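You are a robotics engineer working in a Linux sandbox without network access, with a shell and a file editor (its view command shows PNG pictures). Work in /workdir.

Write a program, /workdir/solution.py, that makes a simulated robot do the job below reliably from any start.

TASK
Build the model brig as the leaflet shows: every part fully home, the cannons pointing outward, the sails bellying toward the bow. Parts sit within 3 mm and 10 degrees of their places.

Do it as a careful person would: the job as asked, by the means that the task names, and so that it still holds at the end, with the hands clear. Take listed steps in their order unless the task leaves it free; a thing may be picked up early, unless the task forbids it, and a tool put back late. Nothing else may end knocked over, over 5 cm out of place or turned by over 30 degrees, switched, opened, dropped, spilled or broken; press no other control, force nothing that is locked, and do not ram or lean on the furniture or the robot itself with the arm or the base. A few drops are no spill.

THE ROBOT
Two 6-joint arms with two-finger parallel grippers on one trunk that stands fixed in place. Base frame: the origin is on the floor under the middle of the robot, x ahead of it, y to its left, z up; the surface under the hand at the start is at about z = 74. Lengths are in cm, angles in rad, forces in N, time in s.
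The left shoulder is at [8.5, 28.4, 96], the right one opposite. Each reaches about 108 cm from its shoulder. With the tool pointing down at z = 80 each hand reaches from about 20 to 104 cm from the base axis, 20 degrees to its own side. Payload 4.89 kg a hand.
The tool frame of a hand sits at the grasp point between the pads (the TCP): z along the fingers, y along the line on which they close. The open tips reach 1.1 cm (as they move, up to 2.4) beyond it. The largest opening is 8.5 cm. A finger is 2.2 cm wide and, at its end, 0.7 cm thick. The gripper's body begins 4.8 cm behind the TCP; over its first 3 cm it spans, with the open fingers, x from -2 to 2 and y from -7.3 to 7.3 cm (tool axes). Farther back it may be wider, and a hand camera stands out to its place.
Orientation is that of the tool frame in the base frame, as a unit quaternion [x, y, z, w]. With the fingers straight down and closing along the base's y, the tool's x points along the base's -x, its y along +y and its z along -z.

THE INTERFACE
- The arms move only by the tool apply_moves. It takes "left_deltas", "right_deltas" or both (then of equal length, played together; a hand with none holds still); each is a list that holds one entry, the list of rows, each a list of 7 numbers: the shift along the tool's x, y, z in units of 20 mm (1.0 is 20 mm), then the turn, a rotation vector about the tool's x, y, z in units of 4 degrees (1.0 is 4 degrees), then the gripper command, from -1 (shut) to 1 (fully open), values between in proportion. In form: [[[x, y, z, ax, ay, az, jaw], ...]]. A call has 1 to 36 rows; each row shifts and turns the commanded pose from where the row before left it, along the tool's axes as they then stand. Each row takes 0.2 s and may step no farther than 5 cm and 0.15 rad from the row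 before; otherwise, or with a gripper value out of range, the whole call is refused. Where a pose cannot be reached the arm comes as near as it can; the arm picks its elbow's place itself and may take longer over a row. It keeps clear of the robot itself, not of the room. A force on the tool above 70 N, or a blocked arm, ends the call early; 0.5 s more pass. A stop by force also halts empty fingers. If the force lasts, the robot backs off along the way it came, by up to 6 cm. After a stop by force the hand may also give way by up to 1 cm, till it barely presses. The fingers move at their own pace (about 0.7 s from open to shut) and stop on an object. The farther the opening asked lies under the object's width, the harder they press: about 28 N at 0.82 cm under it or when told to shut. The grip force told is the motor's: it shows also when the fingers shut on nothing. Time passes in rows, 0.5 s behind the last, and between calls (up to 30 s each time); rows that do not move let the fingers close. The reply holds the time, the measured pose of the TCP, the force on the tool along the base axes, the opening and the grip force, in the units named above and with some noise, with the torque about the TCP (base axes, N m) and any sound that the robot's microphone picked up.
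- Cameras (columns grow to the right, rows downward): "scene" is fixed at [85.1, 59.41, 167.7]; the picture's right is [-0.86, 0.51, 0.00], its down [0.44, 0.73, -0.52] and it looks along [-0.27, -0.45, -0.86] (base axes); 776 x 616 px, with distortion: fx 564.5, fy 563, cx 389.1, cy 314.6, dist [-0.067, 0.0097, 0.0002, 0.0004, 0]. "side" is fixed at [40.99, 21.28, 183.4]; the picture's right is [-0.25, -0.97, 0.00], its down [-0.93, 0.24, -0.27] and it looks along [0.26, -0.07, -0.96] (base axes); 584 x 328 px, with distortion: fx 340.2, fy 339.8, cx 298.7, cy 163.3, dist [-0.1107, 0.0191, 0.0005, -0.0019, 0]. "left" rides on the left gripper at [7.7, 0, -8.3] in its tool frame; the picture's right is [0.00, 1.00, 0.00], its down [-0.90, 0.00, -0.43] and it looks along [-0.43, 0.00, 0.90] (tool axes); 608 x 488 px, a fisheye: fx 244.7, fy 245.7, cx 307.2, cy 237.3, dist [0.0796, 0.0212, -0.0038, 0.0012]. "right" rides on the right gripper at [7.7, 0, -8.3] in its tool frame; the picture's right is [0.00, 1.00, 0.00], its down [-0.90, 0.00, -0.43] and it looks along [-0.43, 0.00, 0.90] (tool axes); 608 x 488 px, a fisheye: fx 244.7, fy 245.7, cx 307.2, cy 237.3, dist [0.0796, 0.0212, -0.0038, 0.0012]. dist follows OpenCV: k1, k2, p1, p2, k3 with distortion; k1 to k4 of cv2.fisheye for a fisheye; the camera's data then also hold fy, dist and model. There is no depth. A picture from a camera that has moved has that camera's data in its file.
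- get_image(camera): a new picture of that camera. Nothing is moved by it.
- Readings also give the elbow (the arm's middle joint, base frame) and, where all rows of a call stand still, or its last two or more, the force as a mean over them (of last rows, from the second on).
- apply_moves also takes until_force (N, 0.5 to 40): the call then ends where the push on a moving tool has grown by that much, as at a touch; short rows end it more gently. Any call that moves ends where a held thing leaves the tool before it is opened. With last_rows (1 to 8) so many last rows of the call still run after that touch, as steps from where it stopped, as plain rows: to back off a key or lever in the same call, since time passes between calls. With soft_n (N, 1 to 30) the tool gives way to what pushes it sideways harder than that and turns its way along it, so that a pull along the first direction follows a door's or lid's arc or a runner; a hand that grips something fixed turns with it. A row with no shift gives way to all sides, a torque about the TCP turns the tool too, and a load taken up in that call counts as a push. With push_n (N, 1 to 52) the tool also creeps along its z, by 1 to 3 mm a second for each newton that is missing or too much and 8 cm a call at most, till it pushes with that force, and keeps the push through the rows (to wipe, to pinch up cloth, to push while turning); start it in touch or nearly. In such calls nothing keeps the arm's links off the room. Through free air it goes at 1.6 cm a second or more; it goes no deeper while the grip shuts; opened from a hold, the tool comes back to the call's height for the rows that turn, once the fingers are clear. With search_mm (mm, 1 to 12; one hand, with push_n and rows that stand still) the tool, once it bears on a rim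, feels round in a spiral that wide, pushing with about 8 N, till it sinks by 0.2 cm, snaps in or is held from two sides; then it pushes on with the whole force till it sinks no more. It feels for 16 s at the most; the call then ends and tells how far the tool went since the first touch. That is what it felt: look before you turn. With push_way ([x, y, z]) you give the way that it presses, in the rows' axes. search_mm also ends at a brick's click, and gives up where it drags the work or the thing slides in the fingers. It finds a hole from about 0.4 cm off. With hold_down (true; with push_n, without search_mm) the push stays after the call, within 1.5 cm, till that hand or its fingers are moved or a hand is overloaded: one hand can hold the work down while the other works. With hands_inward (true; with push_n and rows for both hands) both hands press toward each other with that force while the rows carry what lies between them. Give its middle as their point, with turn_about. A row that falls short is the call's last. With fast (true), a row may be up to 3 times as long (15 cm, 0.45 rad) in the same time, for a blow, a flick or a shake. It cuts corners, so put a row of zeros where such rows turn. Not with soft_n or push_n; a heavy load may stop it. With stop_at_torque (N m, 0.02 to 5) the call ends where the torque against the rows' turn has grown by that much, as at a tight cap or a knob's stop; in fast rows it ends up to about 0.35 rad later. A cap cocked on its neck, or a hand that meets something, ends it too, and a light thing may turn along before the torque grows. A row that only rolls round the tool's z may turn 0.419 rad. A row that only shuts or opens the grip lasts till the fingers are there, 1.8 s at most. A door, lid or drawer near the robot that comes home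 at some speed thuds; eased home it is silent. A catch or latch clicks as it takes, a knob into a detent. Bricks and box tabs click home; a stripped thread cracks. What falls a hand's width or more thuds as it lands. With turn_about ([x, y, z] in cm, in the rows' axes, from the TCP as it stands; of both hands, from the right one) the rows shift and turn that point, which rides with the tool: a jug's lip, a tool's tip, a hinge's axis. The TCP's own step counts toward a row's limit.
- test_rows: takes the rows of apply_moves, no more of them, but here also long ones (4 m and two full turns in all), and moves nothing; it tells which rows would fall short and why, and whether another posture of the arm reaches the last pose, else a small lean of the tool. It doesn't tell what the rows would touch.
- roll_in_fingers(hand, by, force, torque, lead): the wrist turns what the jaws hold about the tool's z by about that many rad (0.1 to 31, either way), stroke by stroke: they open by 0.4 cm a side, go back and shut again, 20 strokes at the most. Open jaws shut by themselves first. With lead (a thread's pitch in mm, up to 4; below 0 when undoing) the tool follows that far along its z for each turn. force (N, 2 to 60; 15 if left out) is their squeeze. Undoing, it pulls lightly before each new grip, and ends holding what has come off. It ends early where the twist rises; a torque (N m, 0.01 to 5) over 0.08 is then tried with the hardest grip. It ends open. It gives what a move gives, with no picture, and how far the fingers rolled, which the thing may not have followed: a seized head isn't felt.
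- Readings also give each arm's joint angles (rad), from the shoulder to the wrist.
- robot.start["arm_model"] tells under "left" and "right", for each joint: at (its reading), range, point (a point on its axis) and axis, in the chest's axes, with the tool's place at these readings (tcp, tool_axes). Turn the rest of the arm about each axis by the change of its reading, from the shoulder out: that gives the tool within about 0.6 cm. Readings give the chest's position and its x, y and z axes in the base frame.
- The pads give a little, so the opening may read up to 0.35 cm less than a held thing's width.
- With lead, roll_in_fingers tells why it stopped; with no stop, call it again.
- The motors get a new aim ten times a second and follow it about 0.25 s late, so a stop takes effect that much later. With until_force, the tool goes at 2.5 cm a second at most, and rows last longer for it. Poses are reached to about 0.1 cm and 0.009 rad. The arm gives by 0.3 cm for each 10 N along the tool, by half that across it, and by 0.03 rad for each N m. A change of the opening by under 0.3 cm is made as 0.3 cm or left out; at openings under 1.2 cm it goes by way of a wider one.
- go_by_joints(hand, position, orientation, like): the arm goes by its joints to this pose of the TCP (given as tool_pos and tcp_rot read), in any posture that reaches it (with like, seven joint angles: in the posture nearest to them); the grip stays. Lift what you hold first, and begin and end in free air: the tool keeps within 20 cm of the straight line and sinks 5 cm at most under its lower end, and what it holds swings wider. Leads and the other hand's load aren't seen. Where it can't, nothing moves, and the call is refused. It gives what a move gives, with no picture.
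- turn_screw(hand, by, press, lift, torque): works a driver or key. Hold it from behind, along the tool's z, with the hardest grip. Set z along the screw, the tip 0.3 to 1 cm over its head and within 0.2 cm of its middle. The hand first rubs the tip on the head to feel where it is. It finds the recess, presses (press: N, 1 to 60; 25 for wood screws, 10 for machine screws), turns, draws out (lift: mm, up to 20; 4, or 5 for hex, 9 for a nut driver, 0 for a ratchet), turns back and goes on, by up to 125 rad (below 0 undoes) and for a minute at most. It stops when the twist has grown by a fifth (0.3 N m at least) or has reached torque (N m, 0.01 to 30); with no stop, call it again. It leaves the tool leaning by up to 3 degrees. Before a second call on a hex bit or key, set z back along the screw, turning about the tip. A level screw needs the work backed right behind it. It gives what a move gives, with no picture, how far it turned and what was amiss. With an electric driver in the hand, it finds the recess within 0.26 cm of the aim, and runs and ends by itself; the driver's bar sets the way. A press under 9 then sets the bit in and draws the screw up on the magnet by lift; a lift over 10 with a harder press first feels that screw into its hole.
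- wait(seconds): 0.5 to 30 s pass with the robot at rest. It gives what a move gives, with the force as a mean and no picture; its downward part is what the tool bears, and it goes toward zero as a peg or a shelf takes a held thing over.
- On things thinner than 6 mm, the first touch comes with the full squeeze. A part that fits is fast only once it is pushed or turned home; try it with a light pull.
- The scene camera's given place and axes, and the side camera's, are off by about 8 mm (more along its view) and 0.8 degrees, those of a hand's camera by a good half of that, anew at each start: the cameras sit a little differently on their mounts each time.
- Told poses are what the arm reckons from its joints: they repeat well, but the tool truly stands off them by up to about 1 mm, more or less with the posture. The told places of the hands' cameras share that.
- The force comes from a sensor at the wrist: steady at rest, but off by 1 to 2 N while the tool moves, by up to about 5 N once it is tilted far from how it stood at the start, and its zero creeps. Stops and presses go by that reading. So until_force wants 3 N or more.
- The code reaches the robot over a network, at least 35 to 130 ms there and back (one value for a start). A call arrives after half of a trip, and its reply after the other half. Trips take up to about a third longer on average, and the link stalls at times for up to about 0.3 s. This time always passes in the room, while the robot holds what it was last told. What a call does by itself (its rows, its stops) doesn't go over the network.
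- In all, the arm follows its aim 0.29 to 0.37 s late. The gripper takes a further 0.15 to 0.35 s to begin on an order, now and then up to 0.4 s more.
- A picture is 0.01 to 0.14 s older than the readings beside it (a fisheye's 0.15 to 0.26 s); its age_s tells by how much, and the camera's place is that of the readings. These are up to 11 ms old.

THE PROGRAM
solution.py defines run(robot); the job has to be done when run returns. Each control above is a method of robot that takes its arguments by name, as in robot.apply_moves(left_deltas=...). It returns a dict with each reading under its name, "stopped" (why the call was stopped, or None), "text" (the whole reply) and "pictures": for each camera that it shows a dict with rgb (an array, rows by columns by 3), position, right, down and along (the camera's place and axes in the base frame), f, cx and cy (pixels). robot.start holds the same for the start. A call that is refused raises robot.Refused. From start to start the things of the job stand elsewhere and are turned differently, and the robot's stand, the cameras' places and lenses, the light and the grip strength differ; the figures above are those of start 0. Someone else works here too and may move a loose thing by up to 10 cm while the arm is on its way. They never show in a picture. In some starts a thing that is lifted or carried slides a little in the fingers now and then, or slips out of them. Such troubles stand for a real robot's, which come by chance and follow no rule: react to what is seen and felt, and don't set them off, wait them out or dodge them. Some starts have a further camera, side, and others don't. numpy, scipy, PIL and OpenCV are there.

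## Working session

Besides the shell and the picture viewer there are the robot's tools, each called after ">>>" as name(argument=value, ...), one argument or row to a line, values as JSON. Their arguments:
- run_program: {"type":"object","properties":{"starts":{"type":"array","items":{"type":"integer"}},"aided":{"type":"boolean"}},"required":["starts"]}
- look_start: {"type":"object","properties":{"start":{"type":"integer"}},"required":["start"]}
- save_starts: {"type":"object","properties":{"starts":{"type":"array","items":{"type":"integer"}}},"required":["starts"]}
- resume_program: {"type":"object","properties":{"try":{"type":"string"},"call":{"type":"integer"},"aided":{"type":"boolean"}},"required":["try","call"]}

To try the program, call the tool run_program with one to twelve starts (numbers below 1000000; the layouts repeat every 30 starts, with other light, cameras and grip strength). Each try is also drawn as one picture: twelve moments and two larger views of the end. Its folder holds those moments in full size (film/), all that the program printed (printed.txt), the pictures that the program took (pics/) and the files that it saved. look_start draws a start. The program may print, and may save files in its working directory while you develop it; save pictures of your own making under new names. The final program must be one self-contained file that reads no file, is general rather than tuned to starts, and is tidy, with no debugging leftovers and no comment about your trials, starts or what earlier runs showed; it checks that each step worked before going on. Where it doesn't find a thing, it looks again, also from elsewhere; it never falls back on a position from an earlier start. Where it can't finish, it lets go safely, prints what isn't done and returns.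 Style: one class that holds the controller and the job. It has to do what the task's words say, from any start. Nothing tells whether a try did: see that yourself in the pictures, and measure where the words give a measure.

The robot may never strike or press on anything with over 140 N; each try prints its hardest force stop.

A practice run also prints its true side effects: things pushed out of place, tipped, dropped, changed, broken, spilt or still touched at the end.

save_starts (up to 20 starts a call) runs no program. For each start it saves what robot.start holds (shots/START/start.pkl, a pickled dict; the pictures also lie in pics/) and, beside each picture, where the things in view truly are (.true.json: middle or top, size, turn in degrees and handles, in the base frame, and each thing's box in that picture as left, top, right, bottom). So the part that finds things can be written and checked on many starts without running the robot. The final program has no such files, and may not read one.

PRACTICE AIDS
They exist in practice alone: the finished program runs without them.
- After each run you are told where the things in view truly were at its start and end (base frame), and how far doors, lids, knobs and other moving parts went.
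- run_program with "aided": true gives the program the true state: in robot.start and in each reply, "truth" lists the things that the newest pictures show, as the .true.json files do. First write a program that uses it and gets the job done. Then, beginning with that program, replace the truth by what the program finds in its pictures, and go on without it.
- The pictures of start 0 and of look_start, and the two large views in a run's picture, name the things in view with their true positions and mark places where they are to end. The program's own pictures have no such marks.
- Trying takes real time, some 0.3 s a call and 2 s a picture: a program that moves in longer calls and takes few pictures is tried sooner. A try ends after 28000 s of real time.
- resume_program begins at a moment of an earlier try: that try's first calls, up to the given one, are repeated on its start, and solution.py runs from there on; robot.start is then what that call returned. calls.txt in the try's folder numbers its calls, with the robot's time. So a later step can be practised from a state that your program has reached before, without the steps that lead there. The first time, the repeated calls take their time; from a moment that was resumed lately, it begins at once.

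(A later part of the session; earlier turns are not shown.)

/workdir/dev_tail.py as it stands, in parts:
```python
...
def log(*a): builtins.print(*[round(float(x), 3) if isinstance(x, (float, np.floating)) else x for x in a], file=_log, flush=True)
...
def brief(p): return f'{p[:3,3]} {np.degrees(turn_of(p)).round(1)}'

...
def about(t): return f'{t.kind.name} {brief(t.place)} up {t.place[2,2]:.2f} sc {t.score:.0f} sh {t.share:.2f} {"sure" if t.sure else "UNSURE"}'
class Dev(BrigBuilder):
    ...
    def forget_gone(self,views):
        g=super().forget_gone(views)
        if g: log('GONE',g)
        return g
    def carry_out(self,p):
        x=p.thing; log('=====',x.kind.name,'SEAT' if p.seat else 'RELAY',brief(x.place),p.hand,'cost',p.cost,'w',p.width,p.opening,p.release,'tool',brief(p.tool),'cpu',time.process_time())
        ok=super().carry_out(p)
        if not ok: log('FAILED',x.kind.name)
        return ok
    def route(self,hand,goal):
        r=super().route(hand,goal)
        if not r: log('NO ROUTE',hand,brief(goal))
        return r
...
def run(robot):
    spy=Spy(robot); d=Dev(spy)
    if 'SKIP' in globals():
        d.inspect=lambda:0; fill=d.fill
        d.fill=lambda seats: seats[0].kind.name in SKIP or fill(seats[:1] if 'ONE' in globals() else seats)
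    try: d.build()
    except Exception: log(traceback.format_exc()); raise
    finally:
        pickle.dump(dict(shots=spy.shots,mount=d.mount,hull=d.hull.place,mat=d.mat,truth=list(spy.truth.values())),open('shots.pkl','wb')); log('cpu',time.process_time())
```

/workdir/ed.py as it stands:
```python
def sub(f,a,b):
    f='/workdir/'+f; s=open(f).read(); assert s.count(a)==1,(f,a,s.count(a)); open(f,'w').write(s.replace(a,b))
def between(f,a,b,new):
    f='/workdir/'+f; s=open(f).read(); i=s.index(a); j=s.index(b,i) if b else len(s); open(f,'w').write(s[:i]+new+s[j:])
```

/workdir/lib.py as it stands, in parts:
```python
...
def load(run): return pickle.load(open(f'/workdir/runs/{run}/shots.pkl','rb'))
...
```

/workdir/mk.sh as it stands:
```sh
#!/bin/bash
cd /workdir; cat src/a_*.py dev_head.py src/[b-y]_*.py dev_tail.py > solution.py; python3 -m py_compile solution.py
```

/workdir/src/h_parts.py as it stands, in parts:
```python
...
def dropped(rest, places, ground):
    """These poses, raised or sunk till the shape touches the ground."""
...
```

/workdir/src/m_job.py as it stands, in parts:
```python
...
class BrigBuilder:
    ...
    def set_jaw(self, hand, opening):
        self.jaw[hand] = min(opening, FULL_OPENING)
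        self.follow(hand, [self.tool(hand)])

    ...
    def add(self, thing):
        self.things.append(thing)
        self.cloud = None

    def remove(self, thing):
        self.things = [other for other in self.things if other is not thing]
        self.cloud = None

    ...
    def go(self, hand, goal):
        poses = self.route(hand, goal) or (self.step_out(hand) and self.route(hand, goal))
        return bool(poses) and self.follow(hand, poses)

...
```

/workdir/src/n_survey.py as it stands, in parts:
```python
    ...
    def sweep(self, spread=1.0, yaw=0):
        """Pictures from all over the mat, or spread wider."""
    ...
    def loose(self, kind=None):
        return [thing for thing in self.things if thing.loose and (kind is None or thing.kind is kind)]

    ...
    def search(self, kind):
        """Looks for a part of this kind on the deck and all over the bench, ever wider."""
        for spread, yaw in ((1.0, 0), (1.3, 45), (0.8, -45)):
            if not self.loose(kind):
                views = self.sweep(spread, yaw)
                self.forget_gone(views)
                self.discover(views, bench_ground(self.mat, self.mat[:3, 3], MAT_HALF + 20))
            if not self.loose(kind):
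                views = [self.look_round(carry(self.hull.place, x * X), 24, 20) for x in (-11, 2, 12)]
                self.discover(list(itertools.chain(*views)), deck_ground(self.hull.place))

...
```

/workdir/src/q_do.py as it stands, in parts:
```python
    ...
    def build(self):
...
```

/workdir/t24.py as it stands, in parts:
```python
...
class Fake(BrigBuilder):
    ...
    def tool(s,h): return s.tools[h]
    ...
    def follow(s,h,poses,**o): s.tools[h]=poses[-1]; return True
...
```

```bash
cd /workdir && python3 - <<'EOF'
from ed import *
sub('dev_tail.py','''    def route(self,hand,goal):''','''    def go(self,hand,goal):
        x=self.load[hand]
        if 'DROP' in globals() and x and self.seating and x.kind.name not in self.dropped:
            self.dropped.add(x.kind.name); poses=self.route(hand,goal)
            if poses and self.rng.random()<DROP:
                n=max(2,int(len(poses)*self.rng.uniform(*WHEN))); self.follow(hand,poses[:n])
                log('DROPPING',x.kind.name,'rel hull',(self.tool(hand)@x.grip-self.hull.place)[:3,3]); self.set_jaw(hand,x.width+2.5); self.set_jaw(hand,0); return False
        return super().go(hand,goal)
    def push_free(self,thing):
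        log('PUSH_FREE',about(thing)); ok=super().push_free(thing); log('pushed free',ok,brief(thing.place)); return ok
    def step_out(self,hand):
        ok=super().step_out(hand); log('STEP_OUT',ok); return ok
    def route(self,hand,goal):''')
sub('dev_tail.py',"        ok=super().carry_out(p)\n","        self.seating=bool(p.seat); ok=super().carry_out(p)\n")
sub('dev_tail.py',"    try: d.build()\n","""    d.dropped=set(); d.rng=np.random.default_rng(int(1000*sum(robot.start['left_tool_pos']))+int(robot.start['pictures']['left']['rgb'].sum()))
    if 'DROP' in globals():
        fill0=d.fill; d.inspect=lambda:0
        def fill1(seats):
            ok=fill0(seats)
            if not ok: log('STEP FAILED',seats[0].kind.name)
            return ok or not seats[0].kind.stand and not seats[0].under
        d.fill=fill1
    try: d.build()
""")
sub('src/n_survey.py','''                views = self.sweep(spread, yaw)
                self.forget_gone(views)
''','''                views = self.sweep(spread, yaw)
                self.forget_gone(views)
                for thing in self.loose():
                    if spread > 1 and not thing.rest.stand:
                        self.remove(thing)
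''')
EOF
cat sumlog.py
```

```text
import sys,re
full='-v' in sys.argv
def sq(l): return re.sub(r'\s+',' ',l).replace('[ ','[').replace(' ]',']')
for run in [a for a in sys.argv[1:] if a!='-v']:
    print('##',run); line=''; odd=False; t=0
    def flush():
        if line and (full or odd): print(line)
    for l in open(f'runs/{run}/log.txt'):
        l=sq(l.rstrip()); w=l.split()
        if not w: continue
        if l.startswith('====='):
            flush(); m=re.search(r'===== (\D+) (SEAT|RELAY) \[.*\] (left|right) cost (\S+) w (\S+)',l); line=f't{t} {m[1]} {m[2][0]} {m[3][0]} c{float(m[4]):.1f} w{m[5]}:'; odd=False
        elif l.startswith(' ['):
            m=re.search(r't=(\d+)',l); t=m[1] if m else t
            if re.search(r' w [-\d.]+ \S',l):
                msg=re.split(r' w [-\d.]+ ',l)[-1]
                if 'it sank and' not in msg and 'as much as was asked' not in msg and 'search' not in msg and 'felt' not in msg: line+=f' STOP{w[0]}'+msg[:80]; odd=True
        elif w[0]=='approach': line+=f' A{float(w[1]):.2f}'; odd|=float(w[1])<0.3
        elif w[0]=='load': slid=float(w[2])>float(w[1]); line+=f' L{float(w[1]):.2f}'+(f'>{float(w[2]):.2f}' if slid else ''); odd|=slid or float(w[1])<0.25
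        elif w[0]=='refit_load': line+=l[l.index('['):l.index(']')+1] if not slid else l[l.index('['):]
        elif w[0]=='shows': line+=f' H{float(w[-1]):.1f}'; odd|=float(w[-1])<0
        elif w[0] in('hull','calibrated'): line+=f' {w[0]} {w[1]}'; odd|=float(w[1])<0.65
        elif w[0]=='INSPECT': flush(); line='INSPECT'; odd=False
        elif w[0]=='rims': line+=f' R{w[1]}/{float(w[2]):.2f}'; odd|=float(w[2])<0.3
        elif w[0]=='support': line+=f' S{float(w[1]):.2f}'; odd|=float(w[1])<0.25
        elif w[0] in('touch','searched','repushed'): line+=f' {w[0][0]}{float(w[1]):.2f}'; odd|=w[0]=='repushed' and not -0.8<float(w[1])<0.3 or w[0]=='searched'
        elif w[0]=='pushed': line+=f' p{w[1]}:{float(w[2]):.2f}'; odd|=not -0.3<float(w[2])<0.1
        elif w[0]=='seated':
            m=re.search(r' ([\d.]+) (\[.*?\]) (\[.*\])',l); line+=f' H{float(m[1]):.2f}{m[2]}'+(m[3] if max(abs(float(x)) for x in m[3][1:-1].split())>2 else ''); odd|=float(m[1])<0.25 or max(abs(float(x)) for x in m[2][1:-1].split())>0.2
        elif w[0]=='found':
            if 'EXAMINE' in line or 'RESCAN' in line or 'SWEEP' in line and 'SEAT' in line: line+=' F:'+re.sub(r'\] \[.*\]',']',l[7:])
        elif w[0]=='DISCOVER': pass
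        elif w[0]=='EXAMINE': line+=' EXAMINE'
        elif w[0]=='SWEEP' and not line: pass
        elif w[0]=='cpu': flush(); line=''; print('end t',t,l)
        else: line+=' '+l[:150]; odd=True
    flush()
```

```bash
cd /workdir && sed -i "s/log('pushed free',ok/log('PUSHED_FREE',ok/" dev_tail.py; cat h1.txt h2.txt | cut -c1-230
```

```text
helm [-1.  0.  0.] 2 2 2 2 2 2 3 2 cpu 7.3
helm [ 0.   -1.    0.08] 2 1 2 1 2 2 2 2 cpu 3.7
     0 FAIL [ -8. -15.] [65. 12.] PUSH True [-5. -1.] 0s | PUSH True [-1.  5.] 0s | PUSH True [-1.  5.] 0s | PUSH True [0. 5.] 0s | PUSH True [0. 5.] 0s | PUSH True [0. 5.] 0s | PUSH True [1. 5.] 0s | PUSH True [0. 5.] 0s | PUSH T
     1 FAIL [-13.  -5.] [70. 12.] PUSH True [-2.  4.] 0s | PUSH True [0. 5.] 0s | PUSH True [0. 5.] 0s | PUSH True [1. 5.] 0s | PUSH True [-5.  1.] 0s | PUSH True [ 0. -5.] 0s | PUSH True [4. 2.] 0s | PUSH True [-4.  2.] 0s | PUSH
     2 FAIL [-10.  10.] [65. -3.] PUSH True [-4.  2.] 0s | PUSH True [-5.  1.] 0s | PUSH True [ 0. -5.] 0s | PUSH True [5. 1.] 0s | PUSH True [-3.  3.] 0s | PUSH True [-1. -5.] 0s | PUSH True [3. 3.] 1s | PUSH True [-3. -3.] 0s | 
     3 FAIL [-13.  21.] [80.  2.] PUSH True [-2. -4.] 0s | PUSH True [-2. -4.] 0s | PUSH True [3. 3.] 0s | PUSH True [-4. -2.] 0s | PUSH True [3. 3.] 2s | PUSH True [-3. -3.] 0s | PUSH True [3. 3.] 2s | PUSH True [-3. -3.] 0s | PU
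     4 FAIL [ -9. -17.] [80.  7.] PUSH True [-4.  2.] 0s | PUSH True [-1.  5.] 0s | PUSH True [0. 5.] 0s | PUSH True [0. 5.] 0s | PUSH True [0. 5.] 0s | PUSH True [0. 5.] 0s | PUSH True [1. 5.] 0s | PUSH True [-5.  1.] 0s | PUSH T
     5 FAIL [ -7. -21.] [80.  7.] PUSH True [-3. -3.] 0s | PUSH True [-3.  3.] 0s | PUSH True [-1.  5.] 0s | PUSH True [-1.  5.] 0s | PUSH True [0. 5.] 0s | PUSH True [0. 5.] 0s | PUSH True [0. 5.] 0s | PUSH True [0. 5.] 0s | PUSH
     6 FAIL [-10. -18.] [80.  7.] PUSH True [-3. -3.] 0s | PUSH True [-3.  3.] 0s | PUSH True [0. 5.] 0s | PUSH True [0. 5.] 0s | PUSH True [-1.  5.] 0s | PUSH True [0. 5.] 0s | PUSH True [0. 5.] 0s | PUSH True [0. 5.] 0s | PUSH T
     7 FAIL [-8. -5.] [80. 12.] PUSH True [-5.  1.] 1s | PUSH True [-2.  4.] 0s | PUSH True [1. 5.] 0s | PUSH True [0. 5.] 0s | PUSH True [0. 5.] 0s | PUSH True [-5.  1.] 0s | PUSH True [ 0. -5.] 0s | PUSH True [3. 3.] 2s | PUSH T
helm [-0.61 -0.78 -0.18] X X X X X X X X cpu 82.6
     0 FAIL [ -8. -22.] [65. 12.] PUSH True [-5.  0.] 0s | PUSH True [-1.  5.] 0s | PUSH True [0. 5.] 0s | PUSH True [-1.  5.] 0s | PUSH True [0. 5.] 0s | PUSH True [0. 5.] 0s | PUSH True [0. 5.] 0s | PUSH True [0. 5.] 0s | PUSH T
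     1 FAIL [-20.  -4.] [70.  7.] PUSH True [2. 4.] 0s | PUSH True [0. 5.] 0s | PUSH True [0. 5.] 0s | PUSH True [1. 5.] 0s | PUSH True [-4.  2.] 0s | PUSH True [ 0. -5.] 0s | PUSH True [4. 2.] 0s | PUSH True [-4.  2.] 0s | PUSH T
     2 FAIL [ -9. -16.] [65.  7.] PUSH True [-5.  1.] 0s | PUSH True [-1.  5.] 0s | PUSH True [0. 5.] 0s | PUSH True [0. 5.] 0s | PUSH True [0. 5.] 0s | PUSH True [0. 5.] 0s | PUSH True [0. 5.] 0s | PUSH True [-4.  2.] 0s | PUSH T
     3 FAIL [-9.  2.] [70.  7.] PUSH True [-5.  0.] 0s | PUSH True [0. 5.] 0s | PUSH True [0. 5.] 0s | PUSH True [-1.  5.] 0s | PUSH True [-3. -3.] 0s | PUSH True [ 0. -5.] 2s | PUSH True [2. 4.] 1s | PUSH True [-2.  4.] 0s | PUSH
     4 FAIL [-20. -16.] [80.  7.] PUSH True [2. 4.] 0s | PUSH True [0. 5.] 0s | PUSH True [0. 5.] 0s | PUSH True [0. 5.] 0s | PUSH True [0. 5.] 0s | PUSH True [1. 5.] 0s | PUSH True [-4.  2.] 0s | PUSH True [ 0. -5.] 0s | PUSH Tru
     5 FAIL [-12.  10.] [80.  2.] PUSH True [-3.  3.] 0s | PUSH True [-5.  1.] 0s | PUSH True [ 0. -5.] 0s | PUSH True [4. 2.] 0s | PUSH True [-4.  2.] 0s | PUSH True [ 0. -5.] 0s | PUSH True [4. 2.] 0s | PUSH True [-4.  2.] 0s | 
     6 FAIL [-15. -17.] [65.  7.] PUSH True [0. 5.] 0s | PUSH True [0. 5.] 0s | PUSH True [0. 5.] 0s | PUSH True [0. 5.] 0s | PUSH True [0. 5.] 0s | PUSH True [0. 5.] 0s | PUSH True [-4.  2.] 0s | PUSH True [ 0. -5.] 0s | PUSH Tru
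     7 FAIL [-14.  -2.] [60.  7.] PUSH True [-1.  5.] 0s | PUSH True [0. 5.] 0s | PUSH True [1. 5.] 0s | PUSH True [-4.  2.] 0s | PUSH True [ 0. -5.] 0s | PUSH True [3. 3.] 0s | PUSH True [-4. -2.] 0s | PUSH True [4. 2.] 0s | PUSH
helm [ 0.61 -0.78 -0.18] X X X X X X X X cpu 100.4
helm [0. 0. 1.] 1 1 1 1 1 1 1 2 cpu 3.0
     3 ok [-8. 19.] [65.  7.] Rl c0.4 w1.44 t2/1 ->-0.5 | NOROUTE | STEP True | Sl c3.7 w1.44 t61/60 6s
narrow sail [-0.87 -0.02 -0.5 ] 2 2 1 2 2 2 2 3 cpu 4.2
     1 ok [-12.   7.] [80.  2.] PUSH True [-5. -1.] 0s | Rl c1.4 w1.44 t13/12 ->0.5 | Rl c1.4 w1.44 t15/12 ->0.5 | Sr c2.4 w1.44 t11/45 4s
     3 ok [-12.   9.] [80.  7.] PUSH True [-3.  3.] 0s | Rl c2.9 w1.44 t14/12 ->0.5 | Sr c2.6 w1.44 t14/45 3s
     4 ok [-12.  10.] [65. 17.] PUSH True [-3.  3.] 0s | Sr c2.5 w1.44 t5/45 4s
narrow sail [0.84 0.   0.54] 2 3 2 2 1 2 2 5 cpu 2.2
wide sail [-0.88 -0.02 -0.47] 4 2 2 2 2 2 2 3 cpu 4.8
     3 FAIL [ 1. 23.] [80.  7.] PUSH False [0. 0.] 1s 4s
     7 ok [-13.  15.] [80. 12.] Sl c2.0 w1.64 t40/15 | NOROUTE | STEP True 2s
wide sail [0.85 0.   0.53] 2 2 1 X 1 1 1 1 cpu 1.3
     7 ok [  1. -29.] [75. -3.] Rr c0.2 w1.4 t0/0 ->1.0 | PUSH True [4. 2.] 1s | Rr c1.6 w1.2 t1/1 ->-0.0 | Sr c1.9 w0.8 t46/45 10s
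mast [-1.    0.   -0.02] 2 1 1 3 3 3 2 3 cpu 2.1
topmast [ 0.98 -0.11 -0.15] 2 3 2 2 2 2 3 4 cpu 1.6
topmast [-0.92 -0.38 -0.13] 4 3 2 3 2 2 2 2 cpu 4.3
topmast [-0.79  0.6  -0.12] 2 3 2 2 2 3 3 2 cpu 3.4
topmast [0. 0. 1.] 1 1 1 1 1 1 1 1 cpu 0.2
```

```bash
cd /workdir && kill -- -$(cat /tmp/bash_jobs.1000/02371bd9df32/pid); tail -12 h1.txt | cut -c1-200; echo "DROP=0.6; WHEN=(0.35,0.85)" > dev_head.py && ./mk.sh && head -c 300 solution.py
```

```text
helm [-0.61 -0.78 -0.18] X X X X X X X X cpu 82.6
     0 FAIL [ -8. -22.] [65. 12.] PUSH True [-5.  0.] 0s | PUSH True [-1.  5.] 0s | PUSH True [0. 5.] 0s | PUSH True [-1.  5.] 0s | PUSH True [0. 5.] 0s | PUSH True [0. 5.] 0s | PUSH True [0. 5.] 0s |
     1 FAIL [-20.  -4.] [70.  7.] PUSH True [2. 4.] 0s | PUSH True [0. 5.] 0s | PUSH True [0. 5.] 0s | PUSH True [1. 5.] 0s | PUSH True [-4.  2.] 0s | PUSH True [ 0. -5.] 0s | PUSH True [4. 2.] 0s | P
     2 FAIL [ -9. -16.] [65.  7.] PUSH True [-5.  1.] 0s | PUSH True [-1.  5.] 0s | PUSH True [0. 5.] 0s | PUSH True [0. 5.] 0s | PUSH True [0. 5.] 0s | PUSH True [0. 5.] 0s | PUSH True [0. 5.] 0s | P
     3 FAIL [-9.  2.] [70.  7.] PUSH True [-5.  0.] 0s | PUSH True [0. 5.] 0s | PUSH True [0. 5.] 0s | PUSH True [-1.  5.] 0s | PUSH True [-3. -3.] 0s | PUSH True [ 0. -5.] 2s | PUSH True [2. 4.] 1s |
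     4 FAIL [-20. -16.] [80.  7.] PUSH True [2. 4.] 0s | PUSH True [0. 5.] 0s | PUSH True [0. 5.] 0s | PUSH True [0. 5.] 0s | PUSH True [0. 5.] 0s | PUSH True [1. 5.] 0s | PUSH True [-4.  2.] 0s | PUS
     5 FAIL [-12.  10.] [80.  2.] PUSH True [-3.  3.] 0s | PUSH True [-5.  1.] 0s | PUSH True [ 0. -5.] 0s | PUSH True [4. 2.] 0s | PUSH True [-4.  2.] 0s | PUSH True [ 0. -5.] 0s | PUSH True [4. 2.] 
     6 FAIL [-15. -17.] [65.  7.] PUSH True [0. 5.] 0s | PUSH True [0. 5.] 0s | PUSH True [0. 5.] 0s | PUSH True [0. 5.] 0s | PUSH True [0. 5.] 0s | PUSH True [0. 5.] 0s | PUSH True [-4.  2.] 0s | PUS
     7 FAIL [-14.  -2.] [60.  7.] PUSH True [-1.  5.] 0s | PUSH True [0. 5.] 0s | PUSH True [1. 5.] 0s | PUSH True [-4.  2.] 0s | PUSH True [ 0. -5.] 0s | PUSH True [3. 3.] 0s | PUSH True [-4. -2.] 0s
helm [ 0.61 -0.78 -0.18] X X X X X X X X cpu 100.4
helm [0. 0. 1.] 1 1 1 1 1 1 1 2 cpu 3.0
boat [ 0.   -0.99  0.12] 3 2 2 2 3 3 2 2 cpu 4.5
"""Builds the model brig of the leaflet with a two-armed robot.

Every part has a shape model. The hand cameras find the parts by fitting these models to their
pictures, a planner picks the hand and the grip that suit both the part and its seat, and the
part is eased into the seat by touch. Lengths 
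```

>>> run_program(
  starts=[63,66,69,73,82,83,84,85],
)

```text
start 63: the program ran to its end; ended at 828 s after 462 calls; force stops 0; side effects: none; picture: runs/020_start63/film.png
truly, at the start (base frame, cm): ship cannon middle [57.1, 25.8, 75.3], turned 89.0 degrees; ship cannon middle [61.2, 11.1, 76.1], turned -80.0 degrees; ship cannon middle [65.7, 20.0, 76.1], turned -88.0 degrees; ship cannon middle [71.8, 13.1, 76.1], turned -2.0 degrees; deck house middle [59.3, 3.2, 76.7], turned -114.0 degrees; ship boat middle [71.4, 5.9, 76.0], turned -72.0 degrees; ship helm middle [69.7, -6.7, 76.8], turned -98.0 degrees; thick mast middle [86.0, -22.0, 80.9], turned -90.0 degrees; wide sail middle [83.0, 46.2, 78.9], turned -90.0 degrees; topmast middle [61.3, -22.6, 79.5], turned 127.0 degrees; narrow sail middle [67.0, 46.2, 79.1], turned -90.0 degrees; pennant middle [67.4, -32.5, 76.8], turned -89.0 degrees; thick mast middle [86.0, -29.0, 80.9], turned -90.0 degrees; wide sail middle [83.0, 38.7, 78.9], turned -90.0 degrees; topmast middle [74.3, -32.9, 79.5], turned -80.0 degrees; narrow sail middle [67.0, 38.7, 79.1], turned -90.0 degrees
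truly, at the end (base frame, cm): ship cannon middle [83.8, 14.5, 82.9], turned 90.0 degrees; ship cannon middle [76.4, 14.5, 82.9], turned -89.0 degrees; ship cannon middle [83.7, 6.0, 82.9], turned 90.0 degrees; deck house middle [80.0, 23.3, 83.5], turned -90.0 degrees; ship boat middle [80.1, 10.2, 82.8], turned -90.0 degrees; ship helm middle [80.0, 28.4, 83.6], turned -90.0 degrees; thick mast middle [80.0, 1.5, 86.1], turned 180.0 degrees; wide sail middle [80.1, 0.7, 88.0], turned -90.0 degrees; topmast middle [61.3, -22.6, 79.5], turned 127.0 degrees; narrow sail middle [67.0, 46.2, 79.1], turned -90.0 degrees; pennant middle [67.4, -32.5, 76.8], turned -89.0 degrees; thick mast middle [80.1, 18.3, 86.1], turned 0.0 degrees; wide sail middle [81.9, 37.4, 77.6], turned -113.0 degrees; topmast middle [74.3, -32.9, 79.5], turned -80.0 degrees; narrow sail middle [67.0, 38.7, 79.1], turned -90.0 degrees; pennant middle [60.8, -16.6, 76.8], turned -88.0 degrees
Not fitted: wide sail, topmast, topmast, narrow sail, narrow sail, pennant, pennant

start 66: the program ran to its end; ended at 2250 s after 1017 calls; force stops 0; side effects: none; picture: runs/020_start66/film.png
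truly, at the start (base frame, cm): ship cannon middle [59.9, 12.2, 76.1], turned -20.0 degrees; ship cannon middle [60.4, -20.6, 76.1], turned 122.0 degrees; ship cannon middle [66.1, -5.7, 76.1], turned -131.0 degrees; ship cannon middle [60.7, -0.6, 76.1], turned -81.0 degrees; deck house middle [53.8, -19.8, 76.7], turned 116.0 degrees; ship boat middle [65.9, 4.2, 76.0], turned -75.0 degrees; ship helm middle [65.7, -21.3, 76.8], turned 126.0 degrees; thick mast middle [81.0, -37.0, 80.9], turned -90.0 degrees; wide sail middle [78.0, 31.2, 78.9], turned -90.0 degrees; topmast middle [69.0, -42.1, 79.5], turned -136.0 degrees; narrow sail middle [62.0, 31.2, 79.1], turned -90.0 degrees; pennant middle [77.1, -33.6, 76.8], turned -85.0 degrees; thick mast middle [81.0, -44.0, 80.9], turned -90.0 degrees; wide sail middle [78.0, 23.7, 78.9], turned -90.0 degrees; topmast middle [86.1, -44.6, 79.5], turned 3.0 degrees; narrow sail middle [62.0, 23.7, 79.1], turned -90.0 degrees
truly, at the end (base frame, cm): ship cannon middle [71.3, -0.5, 82.9], turned -90.0 degrees; ship cannon middle [78.7, -8.9, 82.9], turned 90.0 degrees; ship cannon middle [78.7, -0.4, 82.9], turned 90.0 degrees; ship cannon middle [71.3, -9.3, 82.9], turned -88.0 degrees; deck house middle [75.1, 8.3, 83.5], turned -90.0 degrees; ship boat middle [75.1, -4.7, 82.8], turned -90.0 degrees; ship helm middle [75.0, 13.5, 83.6], turned 90.0 degrees; thick mast middle [75.1, -13.4, 86.1], turned -180.0 degrees; wide sail middle [74.1, 18.4, 76.1], turned 87.0 degrees; topmast middle [69.1, -42.0, 79.5], turned -136.0 degrees; narrow sail middle [62.0, 31.2, 79.1], turned -90.0 degrees; pennant middle [77.2, -33.5, 76.8], turned -85.0 degrees; thick mast middle [75.0, 3.4, 86.1], turned -90.0 degrees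; wide sail middle [75.1, -14.3, 88.0], turned -90.0 degrees; topmast middle [86.2, -44.5, 79.5], turned 3.0 degrees; narrow sail middle [62.0, 23.7, 79.1], turned -90.0 degrees
Not fitted: cannon, wide sail, topmast, topmast, narrow sail, narrow sail, pennant, pennant

start 69: the program ran to its end; ended at 2438 s after 1263 calls; force stops 2, the hardest at 73 N; side effects: none; picture: runs/020_start69/film.png
truly, at the start (base frame, cm): ship cannon middle [57.6, 22.0, 76.1], turned -72.0 degrees; ship cannon middle [67.9, -12.3, 76.1], turned -23.0 degrees; ship cannon middle [72.3, 9.3, 76.1], turned -173.0 degrees; ship cannon middle [71.1, 3.0, 76.1], turned 36.0 degrees; deck house middle [58.6, -9.9, 76.7], turned 82.0 degrees; ship boat middle [66.5, -3.5, 76.0], turned -84.0 degrees; ship helm middle [67.8, 13.0, 76.8], turned -2.0 degrees; thick mast middle [86.0, -32.0, 80.9], turned -90.0 degrees; wide sail middle [83.0, 36.2, 78.9], turned -90.0 degrees; topmast middle [89.0, -43.9, 79.5], turned -25.0 degrees; narrow sail middle [67.0, 36.2, 79.1], turned -90.0 degrees; pennant middle [73.5, -43.2, 76.8], turned -171.0 degrees; thick mast middle [86.0, -39.0, 80.9], turned -90.0 degrees; wide sail middle [83.0, 28.7, 78.9], turned -90.0 degrees; topmast middle [90.5, -34.0, 79.5], turned -179.0 degrees; narrow sail middle [67.0, 28.7, 79.1], turned -90.0 degrees
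truly, at the end (base frame, cm): ship cannon middle [83.7, -4.0, 82.9], turned 89.0 degrees; ship cannon middle [76.3, -4.0, 82.9], turned -90.0 degrees; ship cannon middle [76.3, 4.5, 82.9], turned -90.0 degrees; ship cannon middle [83.7, 4.5, 82.9], turned 90.0 degrees; deck house middle [81.9, 12.0, 84.3], turned 77.0 degrees; ship boat middle [80.3, 1.2, 83.4], turned -78.0 degrees; ship helm middle [80.1, 18.4, 83.6], turned 90.0 degrees; thick mast middle [80.1, 8.2, 86.1], turned 0.0 degrees; wide sail middle [80.1, -9.4, 88.0], turned -90.0 degrees; topmast middle [80.1, 8.2, 95.6], turned 90.0 degrees; narrow sail middle [80.1, 7.3, 96.4], turned -90.0 degrees; pennant middle [80.1, 6.8, 101.0], turned -90.0 degrees; thick mast middle [80.1, -8.6, 86.1], turned -90.0 degrees; wide sail middle [80.1, 7.4, 88.0], turned -90.0 degrees; topmast middle [80.1, -8.6, 95.6], turned 180.0 degrees; narrow sail middle [80.1, -9.5, 96.4], turned -90.0 degrees
Not fitted: boat, deck house

start 73: the program ran to its end; ended at 1349 s after 784 calls; force stops 0; side effects: none; picture: runs/020_start73/film.png
truly, at the start (base frame, cm): ship cannon middle [58.8, 29.3, 76.1], turned 91.0 degrees; ship cannon middle [54.0, 14.3, 76.1], turned 173.0 degrees; ship cannon middle [67.0, 9.0, 76.1], turned -8.0 degrees; ship cannon middle [60.7, 9.4, 76.1], turned -81.0 degrees; deck house middle [59.0, -10.3, 76.7], turned -7.0 degrees; ship boat middle [64.2, -1.5, 76.0], turned -4.0 degrees; ship helm middle [72.9, -39.2, 76.8], turned 154.0 degrees; thick mast middle [81.0, -27.0, 80.9], turned -90.0 degrees; wide sail middle [78.0, 41.2, 78.9], turned -90.0 degrees; topmast middle [67.7, -28.0, 79.5], turned -5.0 degrees; narrow sail middle [62.0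, 41.2, 79.1], turned -90.0 degrees; pennant middle [76.0, -33.4, 76.8], turned -179.0 degrees; thick mast middle [81.0, -34.0, 80.9], turned -90.0 degrees; wide sail middle [78.0, 33.7, 78.9], turned -90.0 degrees; topmast middle [64.6, -35.4, 79.5], turned 123.0 degrees; narrow sail middle [62.0, 33.7, 79.1], turned -90.0 degrees
truly, at the end (base frame, cm): ship cannon middle [78.7, 9.6, 82.9], turned 90.0 degrees; ship cannon middle [71.3, 9.5, 82.9], turned -90.0 degrees; ship cannon middle [78.7, 1.0, 82.9], turned 90.0 degrees; ship cannon middle [71.3, 1.0, 82.9], turned -90.0 degrees; deck house middle [75.0, 18.3, 83.5], turned -90.0 degrees; ship boat middle [74.5, 4.7, 83.2], turned -72.0 degrees; ship helm middle [73.0, 12.6, 83.4], turned -152.0 degrees; thick mast middle [75.0, 13.3, 86.1], turned -90.0 degrees; wide sail middle [75.0, -4.3, 88.0], turned -90.0 degrees; topmast middle [67.7, -28.0, 79.5], turned -5.0 degrees; narrow sail middle [62.0, 41.2, 79.1], turned -90.0 degrees; pennant middle [76.0, -33.4, 76.8], turned -179.0 degrees; thick mast middle [75.0, -3.5, 86.1], turned -90.0 degrees; wide sail middle [87.9, 15.1, 76.3], turned 138.0 degrees; topmast middle [64.6, -35.4, 79.5], turned 123.0 degrees; narrow sail middle [62.0, 33.7, 79.1], turned -90.0 degrees
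Not fitted: boat, helm, wide sail, topmast, topmast, narrow sail, narrow sail, pennant, pennant

start 82: the program ran to its end; ended at 974 s after 498 calls; force stops 0; side effects: none; picture: runs/020_start82/film.png
truly, at the start (base frame, cm): ship cannon middle [64.5, 19.3, 76.1], turned -52.0 degrees; ship cannon middle [60.7, 4.6, 76.1], turned -140.0 degrees; ship cannon middle [70.6, 12.1, 76.1], turned 10.0 degrees; ship cannon middle [64.7, 13.4, 76.1], turned -15.0 degrees; deck house middle [59.7, -9.1, 76.7], turned 14.0 degrees; ship boat middle [66.5, 1.5, 76.0], turned -84.0 degrees; ship helm middle [66.5, -8.7, 76.8], turned 130.0 degrees; thick mast middle [86.0, -27.0, 80.9], turned -90.0 degrees; wide sail middle [83.0, 41.2, 78.9], turned -90.0 degrees; topmast middle [67.3, -33.0, 79.5], turned -14.0 degrees; narrow sail middle [67.0, 41.2, 79.1], turned -90.0 degrees; pennant middle [73.1, -37.2, 76.8], turned -92.0 degrees; thick mast middle [86.0, -34.0, 80.9], turned -90.0 degrees; wide sail middle [83.0, 33.7, 78.9], turned -90.0 degrees; topmast middle [59.1, -26.6, 79.5], turned -83.0 degrees; narrow sail middle [67.0, 33.7, 79.1], turned -90.0 degrees
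truly, at the end (base frame, cm): ship cannon middle [83.7, 9.5, 82.9], turned 91.0 degrees; ship cannon middle [76.3, 9.5, 82.9], turned -90.0 degrees; ship cannon middle [83.7, 1.0, 82.9], turned 90.0 degrees; ship cannon middle [76.3, 1.0, 82.9], turned -90.0 degrees; deck house middle [80.0, 18.3, 83.5], turned 89.0 degrees; ship boat middle [80.0, 5.3, 82.8], turned -90.0 degrees; ship helm middle [80.0, 23.4, 83.6], turned 90.0 degrees; thick mast middle [80.0, 13.3, 86.1], turned -90.0 degrees; wide sail middle [80.0, 12.4, 88.0], turned -90.0 degrees; topmast middle [80.0, -3.6, 95.6], turned 0.0 degrees; narrow sail middle [80.1, -4.4, 96.4], turned -90.0 degrees; pennant middle [80.1, -5.0, 101.0], turned -90.0 degrees; thick mast middle [80.0, -3.5, 86.1], turned -90.0 degrees; wide sail middle [80.0, -4.4, 88.0], turned -90.0 degrees; topmast middle [80.1, 13.2, 95.5], turned 0.0 degrees; narrow sail middle [80.1, 12.3, 96.4], turned -90.0 degrees
The brig is built.

start 83: the program ran to its end; ended at 987 s after 500 calls; force stops 0; side effects: none; picture: runs/020_start83/film.png
truly, at the start (base frame, cm): ship cannon middle [43.3, 10.4, 76.1], turned -64.0 degrees; ship cannon middle [42.6, 17.0, 76.1], turned -52.0 degrees; ship cannon middle [51.4, 4.5, 76.1], turned 120.0 degrees; ship cannon middle [50.7, -0.6, 76.1], turned -81.0 degrees; deck house middle [47.1, -17.5, 76.7], turned -7.0 degrees; ship boat middle [53.7, -8.1, 76.0], turned 89.0 degrees; ship helm middle [59.6, -52.7, 74.9], turned 135.0 degrees; thick mast middle [71.0, -37.0, 80.9], turned -90.0 degrees; wide sail middle [68.0, 31.2, 78.9], turned -90.0 degrees; topmast middle [59.7, -45.2, 79.5], turned 14.0 degrees; narrow sail middle [52.0, 31.2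, 79.1], turned -90.0 degrees; pennant middle [48.6, -43.8, 76.8], turned -47.0 degrees; thick mast middle [71.0, -44.0, 80.9], turned -90.0 degrees; wide sail middle [68.0, 23.7, 78.9], turned -90.0 degrees; topmast middle [76.3, -32.2, 79.5], turned -5.0 degrees; narrow sail middle [52.0, 23.7, 79.1], turned -90.0 degrees
truly, at the end (base frame, cm): ship cannon middle [62.5, -13.5, 82.9], turned -86.0 degrees; ship cannon middle [63.3, -22.0, 82.9], turned -85.0 degrees; ship cannon middle [70.6, -21.4, 82.9], turned 95.0 degrees; ship cannon middle [58.4, -3.0, 75.6], turned 71.0 degrees; deck house middle [65.5, -4.4, 83.5], turned 95.0 degrees; ship boat middle [63.9, -16.9, 83.4], turned 82.0 degrees; ship helm middle [65.0, 0.7, 83.6], turned 95.0 degrees; thick mast middle [67.3, -26.2, 86.1], turned -85.0 degrees; wide sail middle [68.0, 31.2, 78.9], turned -90.0 degrees; topmast middle [59.7, -45.2, 79.5], turned 14.0 degrees; narrow sail middle [52.0, 31.2, 79.1], turned -90.0 degrees; pennant middle [48.6, -43.8, 76.8], turned -47.0 degrees; thick mast middle [71.8, -46.0, 77.4], turned -9.0 degrees; wide sail middle [68.0, 23.7, 78.9], turned -90.0 degrees; topmast middle [76.3, -32.2, 79.5], turned -5.0 degrees; narrow sail middle [52.0, 23.7, 79.1], turned -90.0 degrees
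Not fitted: cannon, boat, mast, mast, wide sail, wide sail, topmast, topmast, narrow sail, narrow sail, pennant, pennant

start 84: the program ran to its end; ended at 1645 s after 903 calls; force stops 0; side effects: none; picture: runs/020_start84/film.png
truly, at the start (base frame, cm): ship cannon middle [76.0, 49.7, 75.3], turned -68.0 degrees; ship cannon middle [55.5, -9.7, 76.1], turned 40.0 degrees; ship cannon middle [55.4, 1.4, 76.1], turned 8.0 degrees; ship cannon middle [55.7, 13.8, 76.1], turned -44.0 degrees; deck house middle [43.8, -15.6, 76.7], turned 94.0 degrees; ship boat middle [51.5, 1.5, 76.0], turned -84.0 degrees; ship helm middle [50.5, -8.9, 76.8], turned 3.0 degrees; thick mast middle [71.0, -27.0, 80.9], turned -90.0 degrees; wide sail middle [68.0, 41.2, 78.9], turned -90.0 degrees; topmast middle [54.7, -21.6, 79.5], turned 139.0 degrees; narrow sail middle [52.0, 41.2, 79.1], turned -90.0 degrees; pennant middle [48.8, -26.0, 76.8], turned -17.0 degrees; thick mast middle [71.0, -34.0, 80.9], turned -90.0 degrees; wide sail middle [68.0, 33.7, 78.9], turned -90.0 degrees; topmast middle [45.3, -32.4, 79.5], turned -128.0 degrees; narrow sail middle [52.0, 33.7, 79.1], turned -90.0 degrees
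truly, at the end (base frame, cm): ship cannon middle [61.3, 1.0, 82.9], turned -90.0 degrees; ship cannon middle [68.8, 1.0, 82.9], turned 91.0 degrees; ship cannon middle [68.8, 9.5, 82.9], turned 90.0 degrees; ship cannon middle [61.4, 9.5, 82.9], turned -91.0 degrees; deck house middle [65.1, 18.3, 83.5], turned 90.0 degrees; ship boat middle [65.1, 5.3, 82.8], turned -90.0 degrees; ship helm middle [62.4, 23.7, 83.6], turned 127.0 degrees; thick mast middle [65.0, 13.3, 86.1], turned -90.0 degrees; wide sail middle [65.1, -4.4, 88.0], turned -90.0 degrees; topmast middle [65.1, -3.6, 95.6], turned 90.0 degrees; narrow sail middle [65.1, -4.4, 96.4], turned -90.0 degrees; pennant middle [65.0, 11.9, 101.0], turned -90.0 degrees; thick mast middle [65.1, -3.5, 86.1], turned -90.0 degrees; wide sail middle [65.0, 12.4, 88.0], turned -90.0 degrees; topmast middle [65.0, 13.2, 95.5], turned 0.0 degrees; narrow sail middle [65.0, 12.3, 96.4], turned -90.0 degrees
Not fitted: helm

start 85: the program ran to its end; ended at 1164 s after 651 calls; force stops 0; side effects: none; picture: runs/020_start85/film.png
truly, at the start (base frame, cm): ship cannon middle [43.4, 41.6, 76.1], turned 53.0 degrees; ship cannon middle [37.0, -8.6, 75.3], turned 0.0 degrees; ship cannon middle [45.6, 3.2, 76.1], turned 164.0 degrees; ship cannon middle [50.3, 0.9, 76.1], turned 0.0 degrees; deck house middle [48.2, -11.7, 76.7], turned -101.0 degrees; ship boat middle [47.4, 11.4, 76.0], turned 99.0 degrees; ship helm middle [41.8, -5.0, 76.8], turned -136.0 degrees; thick mast middle [66.0, -32.0, 80.9], turned -90.0 degrees; wide sail middle [63.0, 36.2, 78.9], turned -90.0 degrees; topmast middle [52.8, -30.0, 79.5], turned -8.0 degrees; narrow sail middle [47.0, 36.2,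 79.1], turned -90.0 degrees; pennant middle [41.0, -34.7, 76.8], turned -52.0 degrees; thick mast middle [66.0, -39.0, 80.9], turned -90.0 degrees; wide sail middle [63.0, 28.7, 78.9], turned -90.0 degrees; topmast middle [59.6, -37.2, 79.5], turned -81.0 degrees; narrow sail middle [47.0, 28.7, 79.1], turned -90.0 degrees
truly, at the end (base frame, cm): ship cannon middle [56.3, -4.0, 82.9], turned -90.0 degrees; ship cannon middle [63.7, 4.5, 82.9], turned 90.0 degrees; ship cannon middle [63.7, -4.0, 82.9], turned 90.0 degrees; ship cannon middle [56.3, 4.5, 82.9], turned -90.0 degrees; deck house middle [60.0, 13.3, 83.5], turned -90.0 degrees; ship boat middle [59.2, 0.3, 83.2], turned 112.0 degrees; ship helm middle [60.0, 18.4, 83.6], turned -90.0 degrees; thick mast middle [66.3, -9.5, 75.7], turned 102.0 degrees; wide sail middle [63.0, 36.2, 78.9], turned -90.0 degrees; topmast middle [52.8, -30.0, 79.5], turned -8.0 degrees; narrow sail middle [47.0, 36.2, 79.1], turned -90.0 degrees; pennant middle [41.0, -34.7, 76.8], turned -52.0 degrees; thick mast middle [60.0, -8.5, 86.1], turned -180.0 degrees; wide sail middle [63.0, 28.7, 78.9], turned -90.0 degrees; topmast middle [59.6, -37.2, 79.5], turned -81.0 degrees; narrow sail middle [47.0, 28.7, 79.1], turned -90.0 degrees
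Not fitted: boat, mast, wide sail, wide sail, topmast, topmast, narrow sail, narrow sail, pennant, pennant
```

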